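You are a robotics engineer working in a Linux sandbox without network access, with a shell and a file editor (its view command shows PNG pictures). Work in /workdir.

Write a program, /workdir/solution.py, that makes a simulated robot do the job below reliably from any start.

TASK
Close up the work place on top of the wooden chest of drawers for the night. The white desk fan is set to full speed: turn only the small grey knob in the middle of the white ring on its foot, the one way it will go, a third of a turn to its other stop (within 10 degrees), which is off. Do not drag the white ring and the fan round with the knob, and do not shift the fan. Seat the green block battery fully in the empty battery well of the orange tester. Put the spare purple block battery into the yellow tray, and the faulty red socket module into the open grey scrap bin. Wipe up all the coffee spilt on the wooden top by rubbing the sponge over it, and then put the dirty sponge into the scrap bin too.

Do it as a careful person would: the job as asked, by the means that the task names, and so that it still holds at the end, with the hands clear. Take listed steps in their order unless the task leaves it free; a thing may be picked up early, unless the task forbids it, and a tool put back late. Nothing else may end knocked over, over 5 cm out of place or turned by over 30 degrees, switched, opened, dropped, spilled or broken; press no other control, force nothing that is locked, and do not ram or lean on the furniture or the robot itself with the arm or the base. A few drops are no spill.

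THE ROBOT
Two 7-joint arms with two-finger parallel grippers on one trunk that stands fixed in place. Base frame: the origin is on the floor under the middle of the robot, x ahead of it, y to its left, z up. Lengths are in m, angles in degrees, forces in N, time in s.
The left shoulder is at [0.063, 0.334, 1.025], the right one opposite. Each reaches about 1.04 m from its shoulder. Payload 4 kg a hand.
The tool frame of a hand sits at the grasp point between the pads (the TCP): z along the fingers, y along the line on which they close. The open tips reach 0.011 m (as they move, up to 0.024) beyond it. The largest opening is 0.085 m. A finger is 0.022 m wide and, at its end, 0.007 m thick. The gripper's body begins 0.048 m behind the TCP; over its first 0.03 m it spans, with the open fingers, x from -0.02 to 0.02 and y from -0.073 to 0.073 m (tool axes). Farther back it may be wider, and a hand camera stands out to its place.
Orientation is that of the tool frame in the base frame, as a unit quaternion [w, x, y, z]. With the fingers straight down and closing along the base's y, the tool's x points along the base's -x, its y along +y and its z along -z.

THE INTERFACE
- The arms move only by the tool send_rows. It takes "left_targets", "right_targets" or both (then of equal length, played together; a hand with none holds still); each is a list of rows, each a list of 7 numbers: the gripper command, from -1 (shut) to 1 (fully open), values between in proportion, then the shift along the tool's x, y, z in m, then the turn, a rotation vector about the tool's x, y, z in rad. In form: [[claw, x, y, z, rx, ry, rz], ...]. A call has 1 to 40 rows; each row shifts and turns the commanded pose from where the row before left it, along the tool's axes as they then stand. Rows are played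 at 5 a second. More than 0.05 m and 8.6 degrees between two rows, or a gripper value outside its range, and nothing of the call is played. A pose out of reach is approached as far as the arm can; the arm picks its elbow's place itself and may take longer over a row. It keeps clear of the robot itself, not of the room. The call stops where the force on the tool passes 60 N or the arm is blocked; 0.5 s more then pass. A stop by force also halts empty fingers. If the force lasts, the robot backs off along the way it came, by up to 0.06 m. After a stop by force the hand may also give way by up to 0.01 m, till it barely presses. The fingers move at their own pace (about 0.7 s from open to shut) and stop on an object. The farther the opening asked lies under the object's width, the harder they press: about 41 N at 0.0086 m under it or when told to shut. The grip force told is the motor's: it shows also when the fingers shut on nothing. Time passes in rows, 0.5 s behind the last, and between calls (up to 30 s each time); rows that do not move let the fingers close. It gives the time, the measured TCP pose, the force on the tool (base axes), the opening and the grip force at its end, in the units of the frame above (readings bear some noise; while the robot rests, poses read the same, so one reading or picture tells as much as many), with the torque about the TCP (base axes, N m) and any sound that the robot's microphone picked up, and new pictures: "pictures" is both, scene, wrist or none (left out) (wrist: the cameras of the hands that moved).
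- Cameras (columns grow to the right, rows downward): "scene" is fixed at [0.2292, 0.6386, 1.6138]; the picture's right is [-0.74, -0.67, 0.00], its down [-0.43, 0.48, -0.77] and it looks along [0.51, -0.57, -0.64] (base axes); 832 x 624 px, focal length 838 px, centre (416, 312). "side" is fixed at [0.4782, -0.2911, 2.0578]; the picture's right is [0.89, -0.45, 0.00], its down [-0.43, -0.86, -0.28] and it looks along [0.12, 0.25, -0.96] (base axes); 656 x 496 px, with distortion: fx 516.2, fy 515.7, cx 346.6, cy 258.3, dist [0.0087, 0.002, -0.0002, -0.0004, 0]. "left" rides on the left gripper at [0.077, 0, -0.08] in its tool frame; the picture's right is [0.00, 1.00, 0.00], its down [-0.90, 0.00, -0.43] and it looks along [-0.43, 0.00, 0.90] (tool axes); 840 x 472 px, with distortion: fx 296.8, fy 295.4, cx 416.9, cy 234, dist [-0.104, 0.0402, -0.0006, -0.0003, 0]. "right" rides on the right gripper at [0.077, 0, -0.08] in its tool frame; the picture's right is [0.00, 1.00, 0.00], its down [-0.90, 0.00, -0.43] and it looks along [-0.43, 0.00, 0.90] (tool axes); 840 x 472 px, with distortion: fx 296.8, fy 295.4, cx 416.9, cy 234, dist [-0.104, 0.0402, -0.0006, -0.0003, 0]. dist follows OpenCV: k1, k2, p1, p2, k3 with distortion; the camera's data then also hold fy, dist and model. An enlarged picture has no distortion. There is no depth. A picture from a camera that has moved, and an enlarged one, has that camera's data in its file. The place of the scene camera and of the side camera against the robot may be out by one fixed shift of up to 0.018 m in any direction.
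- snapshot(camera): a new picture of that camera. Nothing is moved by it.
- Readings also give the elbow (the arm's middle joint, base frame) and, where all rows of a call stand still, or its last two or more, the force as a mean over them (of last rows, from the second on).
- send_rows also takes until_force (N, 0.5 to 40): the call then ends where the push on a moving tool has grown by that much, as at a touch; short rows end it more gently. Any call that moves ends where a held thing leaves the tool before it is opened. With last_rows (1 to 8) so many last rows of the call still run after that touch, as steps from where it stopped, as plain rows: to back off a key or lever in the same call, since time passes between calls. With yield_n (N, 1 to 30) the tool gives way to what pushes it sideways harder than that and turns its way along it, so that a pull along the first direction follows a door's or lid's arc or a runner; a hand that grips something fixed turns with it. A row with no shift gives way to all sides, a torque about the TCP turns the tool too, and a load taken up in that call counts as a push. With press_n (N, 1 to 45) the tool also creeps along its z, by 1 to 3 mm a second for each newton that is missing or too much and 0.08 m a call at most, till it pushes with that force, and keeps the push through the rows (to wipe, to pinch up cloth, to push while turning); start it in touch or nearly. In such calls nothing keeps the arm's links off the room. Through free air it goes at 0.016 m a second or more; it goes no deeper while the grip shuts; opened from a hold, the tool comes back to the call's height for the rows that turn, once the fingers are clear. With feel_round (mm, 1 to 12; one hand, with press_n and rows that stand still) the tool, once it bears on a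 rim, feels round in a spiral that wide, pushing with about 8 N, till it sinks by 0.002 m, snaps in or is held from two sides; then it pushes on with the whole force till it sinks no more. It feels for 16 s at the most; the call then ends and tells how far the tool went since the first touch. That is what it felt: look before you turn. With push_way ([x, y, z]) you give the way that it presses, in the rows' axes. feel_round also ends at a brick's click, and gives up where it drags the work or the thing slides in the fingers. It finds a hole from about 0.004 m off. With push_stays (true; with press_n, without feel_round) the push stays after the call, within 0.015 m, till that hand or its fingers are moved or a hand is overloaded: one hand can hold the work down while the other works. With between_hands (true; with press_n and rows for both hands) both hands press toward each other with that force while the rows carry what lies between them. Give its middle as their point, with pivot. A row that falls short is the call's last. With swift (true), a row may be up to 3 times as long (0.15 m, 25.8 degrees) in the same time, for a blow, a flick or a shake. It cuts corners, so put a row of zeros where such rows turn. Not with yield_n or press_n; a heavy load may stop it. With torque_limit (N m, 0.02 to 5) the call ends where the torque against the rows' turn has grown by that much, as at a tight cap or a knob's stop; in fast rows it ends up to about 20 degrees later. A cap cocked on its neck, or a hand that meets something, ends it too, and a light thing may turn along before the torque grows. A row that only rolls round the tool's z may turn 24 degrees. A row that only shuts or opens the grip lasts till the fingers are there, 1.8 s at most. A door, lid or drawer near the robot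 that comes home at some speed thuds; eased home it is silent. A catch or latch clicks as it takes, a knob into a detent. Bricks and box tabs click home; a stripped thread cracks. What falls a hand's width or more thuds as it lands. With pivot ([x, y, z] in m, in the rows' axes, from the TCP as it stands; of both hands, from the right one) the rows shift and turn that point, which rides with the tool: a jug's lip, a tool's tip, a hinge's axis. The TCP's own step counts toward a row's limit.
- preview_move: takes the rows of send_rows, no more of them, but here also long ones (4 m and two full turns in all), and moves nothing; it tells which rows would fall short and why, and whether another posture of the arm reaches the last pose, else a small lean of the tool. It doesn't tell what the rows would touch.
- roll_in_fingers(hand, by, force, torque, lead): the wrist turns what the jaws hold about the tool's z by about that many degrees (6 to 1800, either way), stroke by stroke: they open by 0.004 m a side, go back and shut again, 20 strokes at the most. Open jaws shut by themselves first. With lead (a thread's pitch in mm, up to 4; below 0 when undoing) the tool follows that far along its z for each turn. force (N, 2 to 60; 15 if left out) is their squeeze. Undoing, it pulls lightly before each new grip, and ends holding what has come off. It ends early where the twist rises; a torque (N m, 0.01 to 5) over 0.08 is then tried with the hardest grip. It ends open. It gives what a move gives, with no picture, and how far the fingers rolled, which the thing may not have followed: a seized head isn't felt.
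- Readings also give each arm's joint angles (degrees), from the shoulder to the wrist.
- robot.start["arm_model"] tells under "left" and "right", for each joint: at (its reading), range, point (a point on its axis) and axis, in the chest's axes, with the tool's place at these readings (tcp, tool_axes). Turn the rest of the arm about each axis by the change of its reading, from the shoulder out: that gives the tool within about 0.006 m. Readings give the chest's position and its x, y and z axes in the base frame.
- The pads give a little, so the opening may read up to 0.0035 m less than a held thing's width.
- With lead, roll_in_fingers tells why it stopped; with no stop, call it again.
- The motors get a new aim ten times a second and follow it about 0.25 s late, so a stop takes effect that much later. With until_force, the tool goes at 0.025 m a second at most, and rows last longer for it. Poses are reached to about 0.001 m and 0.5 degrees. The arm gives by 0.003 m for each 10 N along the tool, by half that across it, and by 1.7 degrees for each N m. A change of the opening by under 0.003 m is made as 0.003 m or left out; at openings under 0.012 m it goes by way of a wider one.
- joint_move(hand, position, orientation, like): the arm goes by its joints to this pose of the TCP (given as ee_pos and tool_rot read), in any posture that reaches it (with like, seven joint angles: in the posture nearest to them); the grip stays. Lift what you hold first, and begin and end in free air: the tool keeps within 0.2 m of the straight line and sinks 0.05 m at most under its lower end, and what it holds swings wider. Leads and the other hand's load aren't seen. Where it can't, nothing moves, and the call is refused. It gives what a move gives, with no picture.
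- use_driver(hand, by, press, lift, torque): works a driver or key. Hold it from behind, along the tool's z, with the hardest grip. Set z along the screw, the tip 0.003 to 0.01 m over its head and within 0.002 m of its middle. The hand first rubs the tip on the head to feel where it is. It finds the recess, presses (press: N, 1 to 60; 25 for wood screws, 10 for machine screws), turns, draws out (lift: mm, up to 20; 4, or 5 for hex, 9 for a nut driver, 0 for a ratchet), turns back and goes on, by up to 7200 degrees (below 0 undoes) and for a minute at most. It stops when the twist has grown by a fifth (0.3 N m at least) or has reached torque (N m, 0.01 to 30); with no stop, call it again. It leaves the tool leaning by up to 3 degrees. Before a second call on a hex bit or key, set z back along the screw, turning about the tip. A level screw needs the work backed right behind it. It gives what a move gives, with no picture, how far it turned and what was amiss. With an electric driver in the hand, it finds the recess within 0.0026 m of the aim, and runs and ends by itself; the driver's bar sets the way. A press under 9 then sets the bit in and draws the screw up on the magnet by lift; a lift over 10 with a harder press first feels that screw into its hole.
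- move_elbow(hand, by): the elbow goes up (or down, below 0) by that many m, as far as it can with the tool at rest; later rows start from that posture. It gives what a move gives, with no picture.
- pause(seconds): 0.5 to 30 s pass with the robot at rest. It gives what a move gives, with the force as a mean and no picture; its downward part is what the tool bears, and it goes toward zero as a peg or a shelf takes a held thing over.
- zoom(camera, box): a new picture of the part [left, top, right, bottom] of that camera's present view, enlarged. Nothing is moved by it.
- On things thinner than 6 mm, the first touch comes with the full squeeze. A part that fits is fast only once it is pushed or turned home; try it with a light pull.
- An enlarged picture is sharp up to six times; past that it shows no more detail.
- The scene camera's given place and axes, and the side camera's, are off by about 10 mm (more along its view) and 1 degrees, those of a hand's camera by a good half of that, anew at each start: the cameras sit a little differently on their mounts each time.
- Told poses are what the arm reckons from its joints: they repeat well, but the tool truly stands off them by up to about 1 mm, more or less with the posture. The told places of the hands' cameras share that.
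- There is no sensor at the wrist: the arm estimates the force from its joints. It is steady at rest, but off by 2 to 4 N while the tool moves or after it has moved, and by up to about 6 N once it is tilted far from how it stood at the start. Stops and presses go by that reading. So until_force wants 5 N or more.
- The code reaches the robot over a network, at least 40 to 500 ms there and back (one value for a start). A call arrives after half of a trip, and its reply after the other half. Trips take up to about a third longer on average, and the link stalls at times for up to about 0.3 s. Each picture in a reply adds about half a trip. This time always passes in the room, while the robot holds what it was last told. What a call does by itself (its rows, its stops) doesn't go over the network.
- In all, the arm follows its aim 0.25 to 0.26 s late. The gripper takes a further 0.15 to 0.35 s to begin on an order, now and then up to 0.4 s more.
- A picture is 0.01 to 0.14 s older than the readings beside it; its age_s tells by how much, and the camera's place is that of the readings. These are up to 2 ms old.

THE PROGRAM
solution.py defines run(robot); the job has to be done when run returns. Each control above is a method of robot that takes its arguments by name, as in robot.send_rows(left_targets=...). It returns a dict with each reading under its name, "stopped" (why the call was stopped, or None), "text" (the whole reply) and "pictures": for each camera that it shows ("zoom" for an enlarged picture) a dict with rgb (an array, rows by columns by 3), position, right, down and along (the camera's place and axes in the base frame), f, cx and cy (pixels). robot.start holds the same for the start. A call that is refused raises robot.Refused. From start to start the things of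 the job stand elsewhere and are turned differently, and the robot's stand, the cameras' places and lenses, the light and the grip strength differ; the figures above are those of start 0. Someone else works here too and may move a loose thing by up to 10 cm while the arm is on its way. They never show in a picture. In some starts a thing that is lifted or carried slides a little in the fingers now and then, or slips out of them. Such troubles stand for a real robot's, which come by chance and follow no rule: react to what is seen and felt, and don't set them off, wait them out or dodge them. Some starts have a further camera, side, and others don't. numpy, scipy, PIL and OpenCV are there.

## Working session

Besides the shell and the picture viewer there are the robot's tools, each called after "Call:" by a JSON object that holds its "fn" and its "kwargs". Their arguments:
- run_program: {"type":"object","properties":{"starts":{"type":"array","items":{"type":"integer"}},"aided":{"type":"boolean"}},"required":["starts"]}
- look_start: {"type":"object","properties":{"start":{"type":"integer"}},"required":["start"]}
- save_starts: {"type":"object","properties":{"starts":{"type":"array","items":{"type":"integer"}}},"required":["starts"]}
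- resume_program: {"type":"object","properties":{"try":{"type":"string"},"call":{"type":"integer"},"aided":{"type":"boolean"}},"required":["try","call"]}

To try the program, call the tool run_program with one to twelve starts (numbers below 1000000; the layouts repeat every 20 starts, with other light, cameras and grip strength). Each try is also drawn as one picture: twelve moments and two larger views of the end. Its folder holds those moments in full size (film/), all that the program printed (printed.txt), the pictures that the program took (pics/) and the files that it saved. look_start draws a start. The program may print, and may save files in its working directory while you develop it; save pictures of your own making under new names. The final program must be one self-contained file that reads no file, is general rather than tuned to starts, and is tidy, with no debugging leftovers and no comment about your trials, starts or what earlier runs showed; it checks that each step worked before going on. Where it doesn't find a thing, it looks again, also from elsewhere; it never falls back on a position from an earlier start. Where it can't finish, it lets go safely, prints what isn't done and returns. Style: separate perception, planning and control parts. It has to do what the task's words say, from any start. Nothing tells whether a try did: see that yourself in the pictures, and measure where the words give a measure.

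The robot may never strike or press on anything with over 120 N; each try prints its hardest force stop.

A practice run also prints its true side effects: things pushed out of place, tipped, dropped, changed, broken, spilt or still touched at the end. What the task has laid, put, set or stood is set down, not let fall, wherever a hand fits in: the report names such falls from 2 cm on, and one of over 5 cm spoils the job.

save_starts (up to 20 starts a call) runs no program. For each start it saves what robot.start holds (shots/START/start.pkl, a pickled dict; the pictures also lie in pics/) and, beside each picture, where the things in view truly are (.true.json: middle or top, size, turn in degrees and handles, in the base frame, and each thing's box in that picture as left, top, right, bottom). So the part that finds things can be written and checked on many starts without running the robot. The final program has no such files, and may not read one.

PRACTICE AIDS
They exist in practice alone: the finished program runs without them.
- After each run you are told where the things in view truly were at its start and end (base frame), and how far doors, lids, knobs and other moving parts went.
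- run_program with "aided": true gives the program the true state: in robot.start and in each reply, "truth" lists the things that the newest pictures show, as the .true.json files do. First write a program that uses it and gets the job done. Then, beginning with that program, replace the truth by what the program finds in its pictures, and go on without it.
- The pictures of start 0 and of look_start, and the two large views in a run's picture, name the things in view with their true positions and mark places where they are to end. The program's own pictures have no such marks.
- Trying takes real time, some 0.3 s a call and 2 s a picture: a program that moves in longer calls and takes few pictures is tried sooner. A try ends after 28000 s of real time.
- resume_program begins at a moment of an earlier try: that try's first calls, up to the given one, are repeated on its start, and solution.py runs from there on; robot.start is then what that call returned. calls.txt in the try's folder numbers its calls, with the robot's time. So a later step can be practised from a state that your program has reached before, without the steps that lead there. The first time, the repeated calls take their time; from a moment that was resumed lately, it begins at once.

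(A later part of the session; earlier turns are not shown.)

```bash
cd /workdir; cat src/c_planning.py | sed -n 331,600p
```

```text
            alive = np.isfinite(cost) & (widths == width)
            cost[alive] += tightness(clearance(backed(tools[alive], back), spheres, solids, 0.006)) / (1 + 99 * back)
    return cost + [grasp.cost for grasp in grasps]


def flat_releases(side, kind, grasps, places, place_costs, solids, rise, room=RELEASE_ROOM, tries=40):
    """For each grasp, the best of some places to lay the thing down in, coming from above."""
    releases = []
    for grasp in grasps:
        tools = places @ inverse(grasp.held)
        cost = place_costs + np.maximum(strain(side, tools), strain(side, shifted(tools, rise * Z)))
        best = np.argsort(cost)[:tries]
        best = best[np.isfinite(cost[best])]
        spheres = working_spheres(kind, grasp.width, room)
        for share in (0.0, 0.4, 1.0):
            cost[best] += tightness(clearance(shifted(tools[best], share * rise * Z), spheres, solids, 0.006)) / 2
            best = best[np.isfinite(cost[best])]
        k = best[cost[best].argmin()] if len(best) else None
        releases.append(None if k is None else Release(tools[k], shifted(tools[k], rise * Z), cost[k]))
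    return releases


def lying(kind, grasps_from, xs, ys, level, yaws):
    """Poses of a thing that rests on the same face as in another pose."""
    x, y, yaw = (values.ravel() for values in np.meshgrid(xs, ys, yaws))
    rise = np.abs(grasps_from[2, :3]) @ kind.size / 2
    return frame(np.column_stack([x, y, np.full(len(x), level + rise)]), spin(Z, yaw) @ grasps_from[:3, :3])


class Goal:
    """Where a thing is to go: the grasps that suit it, and how it is let go there."""
    container = None

    def __init__(self, kind):
        self.kind = kind

    def grasps(self, pose):
        return grasps_of(self.kind, pose)

    def releases(self, side, grasps, pose, scene):
        raise NotImplementedError


class IntoWell(Goal):
    container = TESTER

    def grasps(self, pose):
        grasps = grasps_of(self.kind, pose, (0.0095,), (0, 7, 14), (0,)) if abs(pose[2, 2]) > 0.9 else []
        return [replace(grasp, cost=grasp.cost + 0.01 * (grasp.held[0, 0] > 0))
                for grasp in grasps if grasp.width == self.kind.size[1]]

    def releases(self, side, grasps, pose, scene):
        over = scene.poses[TESTER] @ WELL @ frame(0.009 * Z, spin(X, 0.0 if pose[2, 2] > 0 else 180.0))
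        return flat_releases(side, self.kind, grasps, over[None], 0.0, scene.solids([self.kind]), 0.025, 0.006)


class IntoTray(Goal):
    container = TRAY

    def releases(self, side, grasps, pose, scene):
        solids, tray = scene.solids([self.kind]), scene.poses[TRAY]
        places = tray @ lying(self.kind, pose, np.arange(-0.042, 0.043, 0.006), np.arange(-0.024, 0.025, 0.006),
                              TRAY_FLOOR - TRAY.size[2] / 2, np.arange(0.0, 360.0, 15.0))
        beside = walls(tray, (*TRAY.size[:2], 0.1), (0.003, 0.003), 0.003)
        beside += [Solid(place, (*size[:2], 0.1), 0.003) for place, size in scene.tray_contents]
        room = clearance(places, box_spheres(frame(), self.kind.size), beside, 0.01)
        return flat_releases(side, self.kind, grasps, places[room > 0], 0.5 * (0.01 - room[room > 0]), solids, 0.03)


class OntoTable(Goal):
    """A free spot of the top, where a thing is laid down to be taken anew."""

    def __init__(self, kind, places, costs):
        super().__init__(kind)
        self.places, self.costs = places, costs

    def releases(self, side, grasps, pose, scene):
        return flat_releases(side, self.kind, grasps, self.places, self.costs, scene.solids([self.kind]), 0.04)


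class IntoBin(Goal):
    container = BIN

    def releases(self, side, grasps, pose, scene):
        """Slides the hand in along many lines, then along more lines around the best of them."""
        random, solids = np.random.default_rng(0), scene.solids([self.kind, 'fan'])
        azimuth = heading(scene.poses[BIN][:3, 3] - SHOULDER[side])
        releases = [None] * len(grasps)
        for width in {grasp.width for grasp in grasps}:
            group = [k for k, grasp in enumerate(grasps) if grasp.width == width]
            spheres = working_spheres(self.kind, width, RELEASE_ROOM)
            lines = random.uniform((-0.06, -0.085, 0, 0, azimuth - 60), (0.06, 0.085, 360, 55, azimuth + 60), (5000, 5))
            for scatter in (1.0, 0.5, 0.25):
                lines, deepest, efforts = self.slide_in(side, lines, spheres, solids, scene.poses[BIN])
                if not len(lines):
                    break
                seeds = []
                for k in group:
                    tools, costs, falls = self.let_go(deepest, grasps[k], scene.poses[BIN])
                    costs += efforts
                    n = costs.argmin()
                    if costs[n] < (releases[k].cost if releases[k] else np.inf):
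                        rise = scene.poses[BIN][2, 3] + BIN.size[2] / 2 + 0.02 - self.corners(tools[n], grasps[k])[:, 2].min()
                        releases[k] = Release(tools[n], backed(tools[n], rise / -tools[n, 2, 2]), costs[n], falls[n])
                    seeds += [(costs[m] + grasps[k].cost, m) for m in np.argsort(costs)[:3]]
                chosen = list(dict.fromkeys(m for _, m in sorted(seeds)))[:24]
                noise = random.normal(0, scatter, (40, len(chosen), 5)) * (0.01, 0.015, 12, 6, 12)
                lines = (lines[chosen] + noise).reshape(-1, 5)
        return releases

    @staticmethod
    def slide_in(side, lines, spheres, solids, container):
        """How deep the hand gets along each line: x and y in the bin, yaw, lean and its heading."""
        tools = tool_pose(carry(container, np.pad(lines[:, :2], ((0, 0), (0, 1)))), *lines[:, 2:].T)
        usable = np.isfinite(strain(side, backed(tools, 0.04)))
        lines, tools = lines[usable], backed(tools[usable], 0.1 / -tools[usable, 2, 2])
        moving, steps = np.arange(len(tools)), np.zeros(len(tools))
        for _ in range(14):
            room = np.minimum(clearance(tools[moving], spheres, solids, 0.04),
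                              2 * (REACH - 0.001 - length(wrist_offset(side, tools[moving]))))
            moving, room = moving[room > 0.0012], room[room > 0.0012]
            tools[moving] = backed(tools[moving], -room)
            steps[moving] += 1
        effort = np.where(steps > 0, strain(side, tools), np.inf)
        return lines[np.isfinite(effort)], tools[np.isfinite(effort)], effort[np.isfinite(effort)]

    def corners(self, tools, grasp):
        half = np.array(self.kind.size) / 2
        return carry(tools @ grasp.held, box_corners(-half, half))

    def let_go(self, deepest, grasp, container):
        """For each line: the pose to let go in, its cost, and how far the thing falls from it."""
        floor, rim = container[2, 3] - BIN.size[2] / 2 + BIN_FLOOR, container[2, 3] + BIN.size[2] / 2
        fingers = deepest[:, :3, 2]
        gap = self.corners(deepest, grasp)[..., 2].min(axis=1) - floor - 0.002
        tools = backed(deepest, np.minimum(gap, 0) / fingers[:, 2])
        corners = self.corners(tools, grasp)
        at_rim = corners + (rim - corners[..., 2:]) / fingers[:, None, 2:] * fingers[:, None]
        room = (BIN_INSIDE - np.abs(carry(inverse(container), np.hstack([corners, at_rim]))[..., :2])).min(axis=(1, 2))
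        fall, topple = np.maximum(gap, 0) + 0.002, corners[..., 2].mean(axis=1) - corners[..., 2].min(axis=1)
        return tools, tightness(room - 0.002) + fall + np.maximum(fall - 0.015, 0) + 0.1 * topple, fall


class ForWiping(Goal):
    """The sponge is taken by its middle, so that it can be pressed flat on the top."""

    def grasps(self, pose):
        return grasps_of(self.kind, pose, (0.009,), (0, 12, 24), (0,)) if abs(pose[2, 2]) > 0.9 else []

    def releases(self, side, grasps, pose, scene):
        releases, wet = [], scene.coffee[::4]
        for grasp in grasps:
            strokes, left = plan_strokes(side, grasp, pose, wet, scene, 0.014)
            cost = 0.1 * left / len(wet) + 0.002 * len(strokes)
            releases.append(Release(strokes[0][0], shifted(strokes[0][0], 0.03 * Z), cost) if strokes else None)
        return releases


def plan_strokes(side, grasp, pose, wet, scene, step=0.007):
    """Straight strokes (pairs of tool poses) that rub over wet points; also how many stay wet."""
    table, solids = scene.table, scene.solids([SPONGE, 'table'])
    spheres = np.vstack([hand_spheres(grip_opening(SPONGE, grasp.width)), box_spheres(grasp.held, SPONGE.size)])
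    rubbing = np.array(SPONGE.size[:2]) / 2 - (0.009, 0.011)
    lanes = []
    for yaw in range(0, 360, 30):
        axes = spin(Z, yaw)
        local = wet @ axes
        us, vs = (np.arange(local[:, k].min() - 0.03, local[:, k].max() + 0.031, step) for k in (0, 1))
        cells = np.stack(np.meshgrid(us, vs, [table.height + SPONGE.size[2] / 2], indexing='ij'), -1)[:, :, 0]
        flat = axes @ spin(Z, -heading(pose[:, 0])) @ pose[:3, :3]
        tools = frame(cells @ axes.T, flat) @ inverse(grasp.held)
        free = np.isfinite(strain(side, shifted(tools, 0.03 * Z).reshape(-1, 4, 4))).reshape(cells.shape[:2])
        free &= (cells @ axes.T)[..., 0] > table.low[0] + 0.025
        free[free] = clearance(shifted(tools[free], -0.003 * Z), spheres, solids, 0.008) > 0.005
        for way in (0, 1):
            for row in range(free.shape[1 - way]):
                line = np.take(free, row, axis=1 - way)
                edges = np.flatnonzero(np.diff(np.pad(line, 1).astype(int))).reshape(-1, 2)
                for first, last in edges[np.diff(edges)[:, 0] * step > 0.025]:
                    run = np.take(cells, row, axis=1 - way)[first:last]
                    offset = np.abs(local[:, :2] - np.clip(local, run[0], run[-1])[:, :2])
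                    lanes.append(((offset < rubbing).all(axis=1), local[:, way], run[:, way],
                                  np.take(tools, row, axis=1 - way)[first:last], rubbing[way], offset[:, 1 - way]))
    strokes, left = [], np.ones(len(wet), bool)
    while lanes and left.any() and len(strokes) < 6:
        def worth(lane):
            turning = abs(winding(side, lane[3][0]) - winding(side, strokes[-1][0])) if strokes else 0.0
            gained = (1 - 4 * lane[5])[lane[0] & left].sum()
            return gained * (1 - turning / 400) * (1 - min(30 * strain(side, lane[3][0]), 0.5))
        covered, position, run, tools, half, _ = max(
            sorted(lanes, key=lambda lane: -(lane[0] & left).sum())[:150], key=worth)
        if not (covered & left).any():
            break
        ends = position[covered & left].min() - 1.2 * half, position[covered & left].max() + 1.2 * half
        first, last = (np.abs(run - end).argmin() for end in ends)
        strokes.append((tools[first], tools[last]))
        left &= ~covered
    return strokes, left.sum()


def ways_to_take(kind, pose, grasps, scene):
    """The grasps that either hand can make on a resting thing, the cheapest first.

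    Only where there is none does the hand open less, or come askew.
    """
    ways, solids = [], scene.solids([kind])
    for skew, narrow in itertools.product((0, 12, 24), (False, True)) if grasps else ():
        tried = [replace(grasp, room=0.009, cost=grasp.cost + 0.006) for grasp in grasps] if narrow else grasps
        for side, turn in itertools.product(SIDES, {-skew, skew}):
            costs = take_costs(side, kind, turned(pose, turn)[None], tried, solids)[0] + 0.001 * skew
            ways += [replace(grasp, cost=cost, side=side, skew=turn) for grasp, cost in zip(tried, costs) if cost < np.inf]
        if ways:
            break
    return sorted(ways, key=lambda grasp: grasp.cost)


def transfers(goal, grasps, pose, scene):
    """How each of some grasps brings a thing to a goal, the cheapest first."""
    found = []
    for side in SIDES:
        own = [grasp for grasp in grasps if grasp.side == side]
        found += [Transfer(grasp, release, goal)
                  for grasp, release in zip(own, goal.releases(side, own, pose, scene) if own else ()) if release]
    return sorted(found, key=lambda transfer: transfer.cost)


def free_places(kind, near, scene):
    """Poses in which a thing lies flat on the top with room around it, and dry."""
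    table, solids = scene.table, scene.solids([kind, 'table'])
    xs, ys = table.low[0] + np.arange(0.06, 0.27, 0.035), np.arange(table.low[1] + 0.2, table.high[1] - 0.2, 0.035)
    spots = lying(kind, frame(), xs, ys, table.height, [0.0])
    room = clearance(spots, np.array([[0, 0, 0, kind.size[0] / 2]]), solids, 0.05)
    if len(scene.coffee):
        apart = length(spots[:, None, :2, 3] - scene.coffee[::3, :2]).min(axis=1)
        room = np.minimum(room, 4 * (apart - kind.size[0] / 2 - 0.005))
    order = np.argsort(-np.minimum(room, 0.04) + 0.03 * length(spots[:, :3, 3] - near))
    chosen = []
    for k in order[room[order] > 0.008]:
        if all(length(spots[k, :3, 3] - other[:3, 3]) > 0.06 for other in chosen):
            chosen.append(spots[k])
    return np.array([spot @ upright(0, 0, 0, yaw) for spot in chosen[:8] for yaw in range(0, 360, 20)]).reshape(-1, 4, 4)


def plan_transfer(goal, pose, scene, holding=None, may_regrasp=True):
    """Brings a thing to its goal, or first to a free spot where it can be taken better.

    pose tells how the thing rests, or rested before it was taken with the grasp in holding.
    """
    def options(grasps):
        return [replace(holding, cost=0.0)] if holding else ways_to_take(kind, pose, grasps, scene)

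    kind = goal.kind
    direct = transfers(goal, options(goal.grasps(pose)), pose, scene)[:1]
    if direct and (not may_regrasp or direct[0].cost < REGRASP_COST):
        return direct[0]
    flat = pose if abs(pose[2, 2]) > 0.9 else upright(*pose[:3, 3])
    ideal = transfers(goal, [replace(grasp, side=side) for grasp in goal.grasps(flat) for side in SIDES], flat, scene)[:12]
    places = free_places(kind, pose[:3, 3], scene) @ frame(rotation=spin(X, 180.0 * (flat[2, 2] < 0)))
    staged = []
    if ideal and len(places):
        onward = np.min([take_costs(way.grasp.side, kind, places, [way.grasp], scene.solids([kind]))[:, 0]
                         + way.release.cost for way in ideal], axis=0)
        staged = transfers(OntoTable(kind, places, onward + REGRASP_COST),
                           options(grasps_of(kind, pose, (0.004, 0.008)))[:40], pose, scene)
    return min(direct + staged, key=lambda transfer: transfer.cost, default=None)
```

```bash
cd /workdir; cat src/d_control.py src/e_job.py
```

```text
# ======================================================================================
# Control
# ======================================================================================

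MOST_ROWS = 40
SQUEEZE = 0.008
GUARD = 10.0


class Arm:
    """One arm with its gripper and its camera."""

    def __init__(self, robot, side, readings):
        self.robot, self.side, self.readings = robot, side, readings
        self.mount = Mount(robot.start, side)
        self.aim, self.asked = self.pose, FULL_OPENING
        self.load, self.grasp = None, None

    @property
    def pose(self):
        return pose_of(self.readings, self.side)

    @property
    def opening(self):
        return self.readings[self.side + '_gripper_width']

    @property
    def gripping(self):
        return self.readings[self.side + '_grip_force'] > 1.5

    def spheres(self):
        hand = np.vstack([hand_spheres(width) for width in (self.opening, max(self.asked, 0.0))])
        return np.vstack([hand, box_spheres(self.grasp.held, self.load.size)]) if self.load else hand

    def play(self, poses, **options):
        """Plays tool poses as rows; tells whether the arm was stopped on the way."""
        claw = np.clip(2 * self.asked / FULL_OPENING - 1, -1, 1)
        for first in range(0, len(poses), MOST_ROWS):
            part = np.array(poses[first:first + MOST_ROWS])
            steps = inverse(np.vstack([self.aim[None], part[:-1]])) @ part
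            turns = Rotation.from_matrix(steps[:, :3, :3]).as_rotvec()
            rows = np.column_stack([np.full(len(part), claw), steps[:, :3, 3], turns]).tolist()
            reply = self.robot.send_rows(**{self.side + '_targets': rows}, **options)
            self.readings.update(reply)
            self.aim = self.pose if reply['stopped'] else part[-1]
            if self.load and not self.gripping:
                kind, self.load = self.load, None
                raise Slipped(f'the {kind.name} slipped out of the fingers')
            if reply['stopped']:
                return True
        return False

    def move(self, end, step=0.02):
        """A straight move where nothing should be touched."""
        if self.play(interpolate(self.side, self.aim, end, step)):
            raise Trouble('the hand was stopped on its way')

    def feel(self, end, force=GUARD):
        """A slow straight move that ends at a touch; tells whether there was one."""
        return self.play(interpolate(self.side, self.aim, end, 0.004, 2.0), until_force=force)

    def travel(self, end, scene):
        """A move through the air round whatever is in the way."""
        beyond = scene.table.low[0] + 0.04 if self.load else -np.inf
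        waypoints = route(self.side, self.aim, end, self.spheres(), scene.solids([self.load]), beyond)
        self.follow(waypoints[1:])

    def follow(self, waypoints):
        poses = [self.aim]
        for waypoint in waypoints:
            if differ(poses[-1], waypoint, 0.0005, 0.3):
                poses += [*chain(self.side, [poses[-1], waypoint], 0.03 if self.load else 0.04, 7.0), waypoint]
        if self.play(poses[1:] or poses):
            raise Trouble('the hand was stopped on its way')
        self.straighten(waypoints[-1])

    def straighten(self, target):
        """Brings the elbow back up and the tool onto its target."""
        wanted = SHOULDER[self.side] + elbow_offset(self.side, self.pose)
        if length(wanted - self.readings[self.side + '_elbow']) > 0.08:
            self.readings.update(self.robot.move_elbow(hand=self.side, by=0.3))
            self.aim = self.pose
        for _ in range(3):
            if not differ(self.pose, target, 0.0012, 0.7):
                return
            self.aim = self.pose
            self.move(target)
        if differ(self.pose, target, 0.004, 2.0):
            raise Trouble('the hand does not reach its place')

    def set_opening(self, width):
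        self.asked = min(width, FULL_OPENING)
        self.play([self.aim])

    def close_on(self, kind, grasp):
        """Closes the fingers; tells whether they hold something as wide as the thing."""
        expected = grip_opening(kind, grasp.width)
        self.set_opening(expected if kind is SPONGE else expected - SQUEEZE)
        if self.gripping and -0.006 < self.opening - expected < 0.004:
            self.load, self.grasp = kind, grasp
        return self.load is not None

    def let_go(self, room=RELEASE_ROOM):
        self.load = None
        self.set_opening(self.grasp.width + room)

    def hidden(self):
        return hand_outline(self.opening)

    def look(self):
        picture = self.robot.snapshot(camera=self.side)['pictures'][self.side]
        return View(picture, self.pose[:3, 3], self.mount, self.hidden())

    def zoom(self, view, points):
        """An enlarged picture of some points of the present view."""
        pixels, size = view.pixels(points), np.array(view.open.shape[::-1])
        half = np.minimum(np.maximum(np.ptp(pixels, axis=0) / 2 + 12, (70, 40)), size / 2)
        middle = np.clip((pixels.min(axis=0) + pixels.max(axis=0)) / 2, half, size - half)
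        box = [int(value) for value in (*(middle - half), *(middle + half))]
        picture = self.robot.zoom(camera=self.side, box=box)['pictures']['zoom']
        return View(picture, self.pose[:3, 3], self.mount, self.hidden(), view.gains)


# ======================================================================================
# The job
# ======================================================================================

PARK = {'left': tool_pose((0.49, 0.42, 1.11), 180), 'right': tool_pose((0.49, -0.40, 1.11), 180)}
LOOKOUTS = {'left': [tool_pose((0.56, 0.12, 1.14), 180, 30), tool_pose((0.62, 0.12, 1.06), 80, 10),
                     tool_pose((0.76, 0.16, 1.14), 180, 42), tool_pose((0.66, 0.22, 1.06), 265, 22)],
            'right': [tool_pose((0.56, -0.12, 1.14), 180, 30), tool_pose((0.62, -0.02, 1.04), 100, 10),
                      tool_pose((0.66, -0.10, 1.04), 265, 20), tool_pose((0.53, -0.33, 1.02), 215, 20)]}
ATTEMPTS = 6


class Job:
    def __init__(self, robot):
        readings = dict(robot.start)
        self.arms = {side: Arm(robot, side, readings) for side in SIDES}
        self.scene, self.lost = None, set()
        self.rested = None

    # ---- Looking ----

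    def survey(self):
        """Calibrates the hand cameras and finds everything on the top."""
        views = []
        for arm in self.arms.values():
            arm.follow([PARK[arm.side]])
        for side, lookouts in LOOKOUTS.items():
            arm = self.use(side)
            for lookout in lookouts:
                arm.follow([lookout])
                views.append(arm.look())
        scene = Scene(find_table(views, calibrate(views)))
        scene.fan = find_fan(views, scene.table)
        for kind in (BIN, TESTER, TRAY) + LOOSE:
            pose = locate(kind, views, scene.table, scene.poses)
            if pose is not None:
                scene.poses[kind] = pose
        scene.clutter = find_clutter(views, scene.table, scene.hulls())
        scene.coffee = spill(find_coffee(views, scene.table, scene.hulls())[0])
        if TRAY in scene.poses:
            scene.tray_contents = find_tray_contents(views, scene.poses[TRAY])
        self.scene = scene

    def use(self, side):
        """Parks the other arm and gives this one."""
        for arm in self.arms.values():
            if arm.side != side:
                self.park(arm)
        return self.arms[side]

    def park(self, arm):
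        if differ(arm.aim, PARK[arm.side], 0.01, 5.0):
            if self.scene:
                arm.travel(PARK[arm.side], self.scene)
            else:
                arm.follow([PARK[arm.side]])

    def look_at(self, point, distance=0.24, away_from=()):
        """A view of a point by the hand that holds something, or else by the better placed one."""
        arms = [arm for arm in self.arms.values() if arm.load] or list(self.arms.values())
        options = []
        for arm in arms:
            pose, cost = vantage(arm.side, point, self.scene, arm.aim, arm.spheres(), distance, away_from)
            options.append((cost + 0.006 * (not differ(arm.aim, PARK[arm.side], 0.01, 5.0)), arm.side, pose))
        _, side, pose = min(options, key=lambda option: option[0])
        if pose is None:
            return None
        arm = self.use(side)
        arm.travel(pose, self.scene)
        return self.unloaded(arm, arm.look())

    @staticmethod
    def unloaded(arm, view):
        """A view without the thing in the hand."""
        return view.without([hull_of(view.tool @ arm.grasp.held, arm.load.size)], 0.004) if arm.load else view

    def search(self, kind, near=None):
        """Looks for a thing from several sides around a place, and then all over the top."""
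        scene, table = self.scene, self.scene.table
        scene.poses.pop(kind, None)
        middle = (table.low + table.high) / 2
        everywhere = [np.array([middle[0] + x, middle[1] + y, table.height])
                      for y in (0.0, -0.22, 0.22, 0.42) for x in (-0.1, 0.1)]
        views = []
        for point in ([] if near is None else [np.append(near[:2], table.height)] * 2) + everywhere:
            view = self.look_at(point, 0.3, [view.eye for view in views])
            views += [view] if view else []
            pose = locate(kind, views, table, scene.poses) if view else None
            if pose is not None:
                scene.poses[kind] = pose
                return
        raise Trouble(f'the {kind.name} was not found')

    def need(self, kind):
        if kind not in self.scene.poses:
            self.search(kind)
        return self.scene.poses[kind]

    def update(self, kind, views):
        """Finds a thing anew in views that should show it; tells whether they do."""
        scene = self.scene
        pose = relocate(kind, views, scene.table, scene.others(kind), scene.poses[kind])
        if pose is not None:
            scene.poses[kind] = pose
        return pose is not None

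    # ---- The fan ----

    def switch_fan_off(self):
        scene = self.scene
        if scene.fan is None:
            raise Trouble('the fan was not found')
        arm = self.use('right')
        centre = scene.fan[:3, 3] + KNOB_HEIGHT * Z
        azimuth = heading(centre - SHOULDER[arm.side])
        gate = tool_pose(centre - 0.16 * direction(azimuth) + 0.137 * Z, azimuth + 180, 25, azimuth)

        def at_knob(way, back=0.0):
            return backed(tool_pose(centre + 0.017 * Z, way + 180, 68, way), 0.012 + back)

        arm.travel(gate, scene)
        for _ in range(5):
            arm.follow([at_knob(azimuth, 0.08)])
            arm.set_opening(FULL_OPENING)
            knob = fit_knob([arm.zoom(arm.look(), circle(0.03, 0.0) + centre)], centre)
            if knob is None:
                raise Trouble('the knob was not found')
            centre = knob[:3, 3]
            left = knob_angle(knob, scene.fan)
            say('knob', centre, left, heading(knob[:, 0]), heading(scene.fan[:, 0]))
            if _:
                break
            arm.set_opening(0.055)
            for end in (15, 12):
                arm.follow([at_knob(-45, 0.05)])
                arm.move(at_knob(-45), 0.01)
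                arm.set_opening(0.030)
                arm.play([at_knob(way) for way in np.linspace(-45, end, 21)[1:]])
                arm.set_opening(0.055)
                arm.move(backed(arm.aim, 0.05))
        arm.follow([gate])

    # ---- Taking and laying down ----

    def take(self, goal, may_regrasp=True):
        """Picks a thing up for a goal; gives the arm and the transfer."""
        kind, scene = goal.kind, self.scene
        for _ in range(ATTEMPTS):
            pose = self.need(kind)
            transfer = plan_transfer(goal, pose, scene, None, may_regrasp)
            if transfer is None:
                raise Trouble(f'no way was found to take the {kind.name}')
            grasp = transfer.grasp
            say('plan', kind.name, describe(transfer))
            arm = self.use(grasp.side)
            if self.approach(arm, kind, grasp) and arm.close_on(kind, replace(grasp, held=self.held(arm, kind, grasp))):
                self.rested = scene.poses.pop(kind)
                arm.move(shifted(arm.aim, 0.012 * Z), 0.006)
                arm.move(within_reach(arm.side, backed(arm.aim, 0.03)), 0.01)
                return arm, transfer
            arm.set_opening(grasp.width + approach_room(kind))
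            self.withdraw(arm)
            if not self.update(kind, [arm.look()]):
                self.search(kind, scene.poses[kind][:3, 3])
        raise Trouble(f'the {kind.name} could not be taken')

    def held(self, arm, kind, grasp):
        """The pose that a thing will have in the tool frame once the fingers have centred it."""
        held = inverse(arm.pose) @ self.scene.poses[kind]
        return frame(held[:3, 3] * (1, 0, 1), grasp.held[:3, :3])

    def withdraw(self, arm):
        """Draws the hand back along its fingers till it is clear of the things on the top."""
        low = self.scene.table.height + 0.085 - arm.aim[2, 3]
        if low > 0:
            arm.move(within_reach(arm.side, backed(arm.aim, min(low / -arm.aim[2, 2], 0.08))))

    def approach(self, arm, kind, grasp):
        """Brings the open fingers round a thing, looking on the way; fails if it has been moved."""
        planned = self.scene.poses[kind]
        arm.asked = min(grasp.width + approach_room(kind), FULL_OPENING)
        arm.travel(within_reach(arm.side, backed(grasp.tool(planned), HOVER)), self.scene)
        for back in (0.03, 0.0, None):
            view = arm.look()
            found = self.update(kind, [view])
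            say('seen', kind.name, back, found, versus(kind, self.scene.poses[kind]))
            if not found or differ(self.scene.poses[kind], planned, 0.006, 8.0):
                return False
            if back is None:
                return not differ(arm.pose, grasp.tool(self.scene.poses[kind]), 0.004, 6.0)
            target = backed(grasp.tool(self.scene.poses[kind]), back)
            if back:
                arm.move(target)
            elif arm.feel(target):
                return False

    def deliver(self, arm, goal, transfer):
        """Lets go of the thing in the hand; tells whether that was at its goal."""
        kind, scene = goal.kind, self.scene
        for _ in range(ATTEMPTS):
            container = transfer.goal.container
            before = scene.poses.get(container)
            arm.travel(transfer.release.entry, scene)
            view = arm.look()
            held = find_held(kind, view, arm.grasp.held)
            say('held', kind.name, None if held is None else delta(held, arm.grasp.held), 'true', true_held(arm))
            if container:
                found = self.update(container, [self.unloaded(arm, view)])
                say('container', container.name, found, delta(scene.poses[container], before), versus(container, scene.poses[container]))
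                if container is BIN:
                    scene.poses[container] = before
            if container is TESTER:
                transfer = plan_transfer(goal, self.rested, scene, arm.grasp)
                arm.follow([transfer.release.entry])
            break
        release = transfer.release
        touched = arm.feel(release.pose)
        say('release', touched, delta(arm.pose, release.pose), 'true', true_low(kind))
        scene.poses[kind] = arm.pose @ arm.grasp.held
        arm.let_go(0.006 if container is TESTER else RELEASE_ROOM)
        arm.move(release.entry, 0.015)
        view = arm.look()
        say('after', true_low(kind))
        if container is None:
            scene.poses[kind] = release.pose @ transfer.grasp.held
        if container is BIN:
            del scene.poses[kind]
        return transfer.goal is goal

    def bring(self, goal):
        regrasps = 0
        for _ in range(ATTEMPTS):
            self.need(goal.container)
            arm = next((arm for arm in self.arms.values() if arm.load is goal.kind), None)
            try:
                if arm:
                    transfer = plan_transfer(goal, self.rested, self.scene, arm.grasp)
                    say('plan on', describe(transfer))
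                else:
                    arm, transfer = self.take(goal, regrasps < 1)
                if self.deliver(arm, goal, transfer):
                    return
                regrasps += 1
            except Slipped as slip:
                say('SLIP', slip, true_low(goal.kind))
                self.recover(goal.kind)
        raise Trouble(f'the {goal.kind.name} kept slipping')

    def recover(self, kind):
        arm = next(arm for arm in self.arms.values() if differ(arm.aim, PARK[arm.side], 0.01, 5.0))
        near = arm.pose[:3, 3]
        arm.set_opening(arm.grasp.width + RELEASE_ROOM)
        self.withdraw(arm)
        self.search(kind, near)

    # ---- The steps ----

    def seat_battery(self):
        self.bring(IntoWell(GREEN))

    def store_spare(self):
        self.bring(IntoTray(PURPLE))

    def scrap_module(self):
        self.bring(IntoBin(MODULE))

    def wipe(self):
        scene = self.scene
        arm = None
        for _ in range(4):
            middle = scene.coffee.mean(axis=0)
            if arm is None:
                try:
                    arm, _ = self.take(ForWiping(SPONGE))
                except Slipped:
                    self.recover(SPONGE)
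                    continue
            try:
                strokes, left = plan_strokes(arm.side, arm.grasp, self.rested, scene.coffee[::2], scene)
                say('strokes', len(strokes), left)
                for start, end in strokes:
                    arm.travel(shifted(start, 0.025 * Z), scene)
                    touched = arm.feel(shifted(start, -0.004 * Z), 12.0)
                    say('press', touched, arm.pose[2, 3] - start[2, 3], arm.readings[arm.side + '_wrist_force'])
                    start, end = (shifted(pose, (arm.aim[2, 3] - pose[2, 3]) * Z) for pose in (start, end))
                    arm.move(end, 0.015)
                    arm.move(start, 0.015)
                    arm.move(shifted(start, 0.03 * Z))
                views = [self.look_at(middle, 0.24)]
                views += [self.look_at(middle, 0.24, [views[0].eye])]
                patches, unseen = find_coffee(views, scene.table, scene.hulls())
                patches = [patch for patch in patches if length(patch.mean(axis=0) - middle) < 0.12]
                say('coffee left', [(len(patch), patch.mean(axis=0).round(3)) for patch in patches], (length(unseen - middle) < 0.07).sum())
                scene.coffee = np.vstack([np.zeros((0, 3))] + patches)
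                if not patches:
                    return
            except Slipped as slip:
                say('SLIP', slip, true_low(SPONGE))
                self.recover(SPONGE)
                arm = None

    def scrap_sponge(self):
        self.bring(IntoBin(SPONGE))


def spill(patches):
    """The wet points of the large patches and of the drops near them."""
    large = [patch for patch in patches if len(patch) > 100]
    return np.vstack([np.zeros((0, 3))] + [patch for patch in patches if any(
        length(other - patch.mean(axis=0)).min() < 0.08 for other in large)])


def run(robot):
    job = Job(robot)
    job.survey()
    for step in (job.switch_fan_off, job.seat_battery, job.store_spare, job.scrap_module, job.wipe, job.scrap_sponge):
        say('=====', step.__name__)
        try:
            step()
        except (Trouble, robot.Refused) as trouble:
            print('Not done:', step.__name__, trouble)
    for arm in job.arms.values():
        job.park(arm)
```

```bash
cd /workdir; cat dev/tail.py dev/data.py dev/t8.py dev/t4.py dev/v.py dev/L.sh dev/ed.py; ls runs; nproc
```

```text
# ---------------- DEV TAIL ----------------
import pickle, time, traceback
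np.set_printoptions(suppress=True, linewidth=200, precision=4)
LOG = open('log.txt', 'w'); TRUTH = {}; PICS = []; NOW = {}
def say(*a): print(f"[{NOW.get('clock',0):.0f}|{NOW.get('n',0)}]", *a, file=LOG, flush=True)
def note_truth(rep):
    for t in rep.get('truth') or []:
        if 'centre' in t: TRUTH.setdefault(t['name'], {})
    for n in {t['name'] for t in rep.get('truth') or [] if 'centre' in t}:
        TRUTH[n] = [t for t in rep['truth'] if t['name'] == n and 'centre' in t]
TN = {'green battery':'block battery','purple battery':'block battery','red module':'socket module','sponge':'sponge','tray':'parts tray','scrap bin':'scrap bin'}
def truth_of(kind, p):
    ts = [t for n, l in TRUTH.items() for t in l if n == TN.get(kind.name) or (kind is TESTER and n.endswith('tester'))]
    return min(ts, key=lambda t: length(np.array(t['centre']) - p), default=None)
def tyaw(t):
    if 'yaw' in t: return t['yaw']
    c = np.array(t['corners']); return heading(max(c[1]-c[0], c[2]-c[1], key=length))
def versus(kind, pose):
    t = truth_of(kind, pose[:3, 3])
    if t is None: return pose[:3, 3].round(3), round(float(heading(pose[:, 0])))
    return 'err', ((pose[:3, 3] - t['centre']) * 1000).round(1), round(float(wrap(heading(pose[:, 0]) - tyaw(t), 180)), 1), 'tilt', t.get('tilt')
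def delta(a, b):
    return ((a[:3, 3] - b[:3, 3]) * 1000).round(1), np.degrees(Rotation.from_matrix(a[:3, :3] @ b[:3, :3].T).as_rotvec()).round(1)
def true_held(arm):
    p = arm.pose @ arm.grasp.held; t = truth_of(arm.load, p[:3, 3])
    if t is None: return None
    return ((np.array(t['centre']) - p[:3, 3]) @ arm.pose[:3, :3] * 1000).round(1), 'tilt', t.get('tilt'), round(float(np.degrees(np.arccos(min(1, abs(p[2, 2]))))))
def true_low(kind):
    if not NOW.get('aided'): return ''
    a = NOW['job'].arms[NOW['side']]; note_truth(NOW['robot'].r.snapshot(camera=a.side)); NOW['n'] += 1
    t = truth_of(kind, a.pose[:3, 3])
    return t and {k: t[k] for k in t if k in ('centre', 'tilt', 'yaw', 'foot_top_z', 'top_z')}
def describe(t):
    if t is None: return 'NONE'
    h = t.grasp.held
    return f"{type(t.goal).__name__} {t.grasp.side} w{t.grasp.width*1000:.0f} p{np.degrees(np.arccos(min(1,abs(h[2,2])))):.0f} sk{t.grasp.skew} L{np.degrees(np.arccos(-t.release.pose[2,2])):.0f} c{t.cost*1000:.0f} f{t.release.fall*1000:.0f} at {t.release.pose[:3,3].round(3)}"
class Spy:
    def __init__(s, r): s.r = r; s.start = r.start; s.Refused = r.Refused
    def __getattr__(s, name):
        def call(**k):
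            NOW['n'] = NOW.get('n', 0) + 1
            rep = getattr(s.r, name)(**k); NOW['clock'] = rep.get('clock', NOW.get('clock', 0)); note_truth(rep)
            h = k.get('hand') or k.get('camera') or ('left' if 'left_targets' in k else 'right'); NOW['side'] = h
            if name not in ('snapshot', 'zoom'):
                snd = [w for w in ('click', 'thud', 'crack') if w in rep['text']]
                say('   .', name[:4], h[0], len(k.get(h + '_targets', [])), np.round(rep[h + '_ee_pos'], 4), np.round(rep[h + '_joint angles']).astype(int), rep[h + '_wrist_force'], rep[h + '_gripper_width'], rep[h + '_grip_force'], 'STOP ' + rep['stopped'] if rep['stopped'] else '', *snd)
            return rep
        return call
_View = View.__init__
def _vinit(s, picture, position, mount, hidden, gains=None):
    _View(s, picture, position, mount, hidden, gains); s.n = NOW.get('n')
    j = NOW['job']; a = [a for a in j.arms.values() if a.mount is mount][0]
    PICS.append(dict(n=s.n, side=a.side, pic={**picture, 'rgb': cv2.imencode('.png', picture['rgb'])[1]}, pos=position, w=a.opening, gains=gains, load=a.load and a.load.name, held=a.load and a.grasp.held,
                     poses={k.name: p for k, p in j.scene.poses.items()} if j.scene else None, truth={k: list(v) for k, v in TRUTH.items()}))
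View.__init__ = _vinit
_Job = Job.__init__
def _jinit(s, robot): NOW['job'] = s; _Job(s, robot)
Job.__init__ = _jinit
_run = run
def run(robot):
    NOW['robot'] = Spy(robot); NOW['aided'] = 'truth' in robot.start; note_truth(robot.start); t0 = time.time(); c0 = time.process_time()
    try: _run(NOW['robot'])
    except Exception: say(traceback.format_exc()); print(traceback.format_exc()[-600:])
    j = NOW['job']; sc = j.scene; say('real', round(time.time() - t0), 'cpu', round(time.process_time() - c0))
    pickle.dump(dict(pics=PICS, start={**robot.start, 'pictures': {h: {**robot.start['pictures'][h], 'rgb': None} for h in SIDES}}, mounts={h: a.mount.pose for h, a in j.arms.items()},
                     scene=sc and dict(table=vars(sc.table), fan=sc.fan, clutter=sc.clutter, tray_contents=sc.tray_contents)), open('log.pkl', 'wb'))
import pickle,glob,sys,os,time,numpy as np,importlib,cv2
np.set_printoptions(suppress=True,linewidth=200)
sys.path.insert(0,'/workdir/dev')
from show import sheet
def build():
    src=''.join(open(f).read() for f in sorted(glob.glob('/workdir/src/*.py')))
    open('/workdir/dev/built.py','w').write(src); return src
build()
import built as S
S.say=lambda *a:None; S.delta=lambda *a:None
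RUNS=sorted(glob.glob('/workdir/runs/009_*')+glob.glob('/workdir/runs/010_*'))
def load(run,cal=True):
    d=pickle.load(open(run+'/log.pkl','rb')); M={h:S.Mount(d['start'],h) for h in('left','right')}
    if cal and os.path.exists(run+'/cal.pkl'):
        c=pickle.load(open(run+'/cal.pkl','rb'))
        for h in M: M[h].pose=c[h]
        d['z']=c['z']
    V=[];g=None
    for e in d['log']:
        v=S.View(e['pic'],e['pos'],M[e['side']],S.hand_outline(e['w']),gains=g if e['tag'].endswith('z') else None); g=v.gains; v.tag=e['tag']; v.truth=e['truth']; V.append(v)
    T={}
    for e in [d['start']]+d['log']:
        for t in e['truth'] or []: T.setdefault((t['name'],tuple(np.round(t.get('centre',t.get('top')),2))),t)
    d.update(M=M,V=V,T=list(T.values())); return d
def tr(d,name): return [t for t in d['T'] if t['name'].endswith(name)]
KIND={k.name:k for k in (S.GREEN,S.PURPLE,S.MODULE,S.SPONGE,S.TRAY,S.TESTER,S.BIN)}
TN={'green battery':'block battery','purple battery':'block battery','red module':'socket module','sponge':'sponge','tray':'parts tray','scrap bin':'scrap bin','tester':'continuity tester'}
class Try:
    def __init__(s,tag):
        s.dir=sorted(glob.glob(f'/workdir/runs/*{tag}'))[-1]; d=s.d=pickle.load(open(s.dir+'/log.pkl','rb'))
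        s.M={h:S.Mount(d['start'],h) for h in('left','right')}
        for h in s.M: s.M[h].pose=d['mounts'][h]
        s.E={e['n']:e for e in d['pics']}; s.table=S.Table(**d['scene']['table']); s.name=s.dir[-12:]
    def view(s,n):
        e=s.E[n]; v=S.View({**e['pic'],'rgb':cv2.imdecode(e['pic']['rgb'],1)},e['pos'],s.M[e['side']],S.hand_outline(e['w']),e['gains']); v.e=e; v.n=n; return v
    def scene(s,n):
        c=s.d['scene']; return S.Scene(s.table,c['fan'],{KIND[k]:p for k,p in s.E[n]['poses'].items()},c['clutter'],c['tray_contents'])
    def truth(s,n,kind,near):
        ts=s.E[n]['truth'].get(TN[kind.name],[]); return min(ts,key=lambda t:S.length(np.array(t['centre'])-near),default=None)
    def find(s,word):
        import re
        return [int(re.match(r'\[\d+\|(\d+)\]',l).group(1)) for l in open(s.dir+'/log.txt') if re.search(word,l)]
def draw(v,pts,col=(255,0,255),im=None):
    im=v.rgb.copy() if im is None else im
    h=cv2.convexHull(v.pixels(pts).astype(np.int32)); cv2.polylines(im,[h],True,col,1); return im
from data import *
import json
def scene_of(s):
    T={}
    for f in sorted(glob.glob(f'/workdir/shots/{s}/pics/*.true.json')):
        for t in json.load(open(f))['things']: T[(t['name'],tuple(t.get('centre',t.get('top'))))]=t
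    g=lambda n:[t for t in T.values() if t['name'].endswith(n)]
    K=np.array(g('dial')[0]['centre']); o=np.array([K[0]-.697,K[1]+.413,0]); sc=S.Scene(S.Table(.84,np.array([.54,-.6])+o[:2],np.array([.995,.6])+o[:2]),S.upright(K[0],K[1],.84,-15))
    P=lambda t:S.upright(*t['centre'],t['yaw'])
    st=pickle.load(open(f'/workdir/shots/{s}/start.pkl','rb'))
    b=g('block battery'); c=np.array(g('sponge')[0]['corners']); e=max(c[1]-c[0],c[2]-c[1],key=S.length)
    sc.poses={S.TESTER:S.upright(*(o+[.65,-.09,.8575]),180),S.TRAY:P(g('tray')[0]),S.BIN:S.shifted(P(g('bin')[0]),.0005*S.Z),S.MODULE:S.shifted(P(g('module')[0]),.0005*S.Z),S.GREEN:S.shifted(P(b[0]),.0005*S.Z),S.PURPLE:S.shifted(P(b[1]),.0005*S.Z),S.SPONGE:S.upright(*g('sponge')[0]['centre'],S.heading(e))}
    sc.clutter=[(S.upright(*(o+[.67,.47,.851])),(.234,.174,.022))]; sc.tray_contents=[(S.upright(*(o+[.834,-.069,.845]),20),(.028,.01,.006))]
    gr=S.level_grid(.84,.002).reshape(-1,3); sc.coffee=gr[S.length(gr-(o+[.68,.13,.84]))<.048]
    return sc
def desc(t):
    if t is None: return 'NONE'
    h=t.grasp.held; lean=np.degrees(np.arccos(-t.release.pose[2,2])); up=np.abs(h[2,:3])
    return f"{t.grasp.side[0]} w{t.grasp.width*1000:.0f} p{np.degrees(np.arccos(min(1,up[2]))):.0f} L{lean:.0f} c{t.cost*1000:.0f} f{t.release.fall*1000:.0f}"
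if __name__=='__main__':
  for s in map(int,sys.argv[1:]):
    sc=scene_of(s); o=[]
    for goal in (S.IntoWell(S.GREEN),S.IntoTray(S.PURPLE),S.IntoBin(S.MODULE),S.ForWiping(S.SPONGE),S.IntoBin(S.SPONGE)):
        t0=time.time(); t=S.plan_transfer(goal,sc.poses[goal.kind],sc); x=''
        if t and t.goal is not goal:
            sc.poses[goal.kind]=t.release.pose@t.grasp.held; x='*'+t.grasp.side[0]+' '; t=S.plan_transfer(goal,sc.poses[goal.kind],sc,None,False)
        o.append(x+desc(t)+f' {time.time()-t0:.0f}s')
        if not isinstance(goal,S.ForWiping): del sc.poses[goal.kind]
    print(s,' | '.join(o),flush=True)
from data import *
def err(pose,ts,per=180):
    if pose is None: return 'none'
    t=min(ts,key=lambda t:np.linalg.norm(t['centre']-pose[:3,3]))
    y=t.get('yaw'); 
    if y is None: c=np.array(t['corners']); e=c[1]-c[0]; e2=c[2]-c[1]; y=S.heading(e if S.length(e)>S.length(e2) else e2)
    e=(pose[:3,3]-t['centre'])*1000
    return f"{e[0]:4.1f} {e[1]:4.1f} {S.wrap(S.heading(pose[:,0])-y,per):4.1f}"+('' if pose[2,2]>.9 and abs(e[2])<2 else '!!')
if __name__=='__main__':
  ims=[]
  for r in RUNS[int(sys.argv[1])::2]:
    d=load(r); V=[v for v in d['V'] if v.tag=='s']; t=time.time(); T=S.find_table(V,d['z']); o=[]; sc=S.Scene(T)
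    for k,n in((S.BIN,'bin'),(S.TESTER,'tester'),(S.TRAY,'tray'),(S.SPONGE,'sponge'),(S.MODULE,'module'),(S.PURPLE,'battery'),(S.GREEN,'battery')):
        p=S.locate(k,V,T,sc.poses)
        if p is not None: sc.poses[k]=p
        o.append(f"{err(p,[t for t in tr(d,n) if 'centre' in t],360 if n in('tester','bin','battery') else 180)}")
    sc.fan=fan=S.find_fan(V,T); K=np.array(tr(d,'dial')[0]['centre'])
    cl=S.find_clutter(V,T,sc.hulls()); co,_=S.find_coffee(V,T,sc.hulls())
    o0=np.array([K[0]-.697,K[1]+.413,0])
    f=lambda L:[(np.round(p[:2,3]-o0[:2],2).tolist(),np.round(s[:2],2).tolist()) for p,s in L]
    print(r[-3:],round(time.time()-t),'|'.join(o),'\n    cl',f(cl),'co',[(len(c),np.round(c.mean(0)-o0,2)[:2].tolist()) for c in co])
from data import *
ims=[]
for a in sys.argv[2:]:
    tag,ns=a.split(':'); T=Try(tag)
    for n in ns.split(','):
        v=T.view(int(n)); im=v.rgb.copy()
        for k,p in (v.e['poses'] or {}).items(): draw(v,S.carry(p,KIND[k].outline),im=im) if (S.carry(S.inverse(v.camera),S.carry(p,KIND[k].outline))[:,2]>0.03).all() else 0
        if v.e['load']: draw(v,S.carry(v.tool@v.e['held'],KIND[v.e['load']].outline),(0,255,255),im)
        ims.append(im)
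sheet(ims,'/workdir/view/m.png',int(sys.argv[1]),1680//int(sys.argv[1]))
#!/bin/bash
# L.sh run [from-pattern] : log without plain moves
f=$(ls -d /workdir/runs/*$1 | tail -1)/log.txt
awk -v p="${2:-.}" -v q="${3:-ZZZZ}" '$0~p{on=1} $0~q{on=0} on' $f | grep -E -v '^\S+ +\. ' | sed 's/array//g; s/np.float64//g; s/  */ /g' | cut -c1-${W:-220}
def edit(p,pairs):
    p='/workdir/'+p; s=open(p).read()
    for a,b in pairs:
        if isinstance(a,tuple):
            i=s.index(a[0]); j=s.index(a[1],i+1) if a[1] else len(s); s=s[:i]+b+s[j:]
        else:
            assert a in s,(p,a); s=s.replace(a,b)
    open(p,'w').write(s)
002_start0
003_start0
004_start0
004_start3
004_start6
005_start0
005_start6
006_start0
007_start0
008_start0
009_start101
009_start102
010_start103
010_start104
010_start105
010_start106
010_start108
010_start109
010_start110
010_start114
010_start115
010_start116
010_start118
010_start119
011_start120
011_start121
011_start122
011_start123
011_start124
011_start126
2
```

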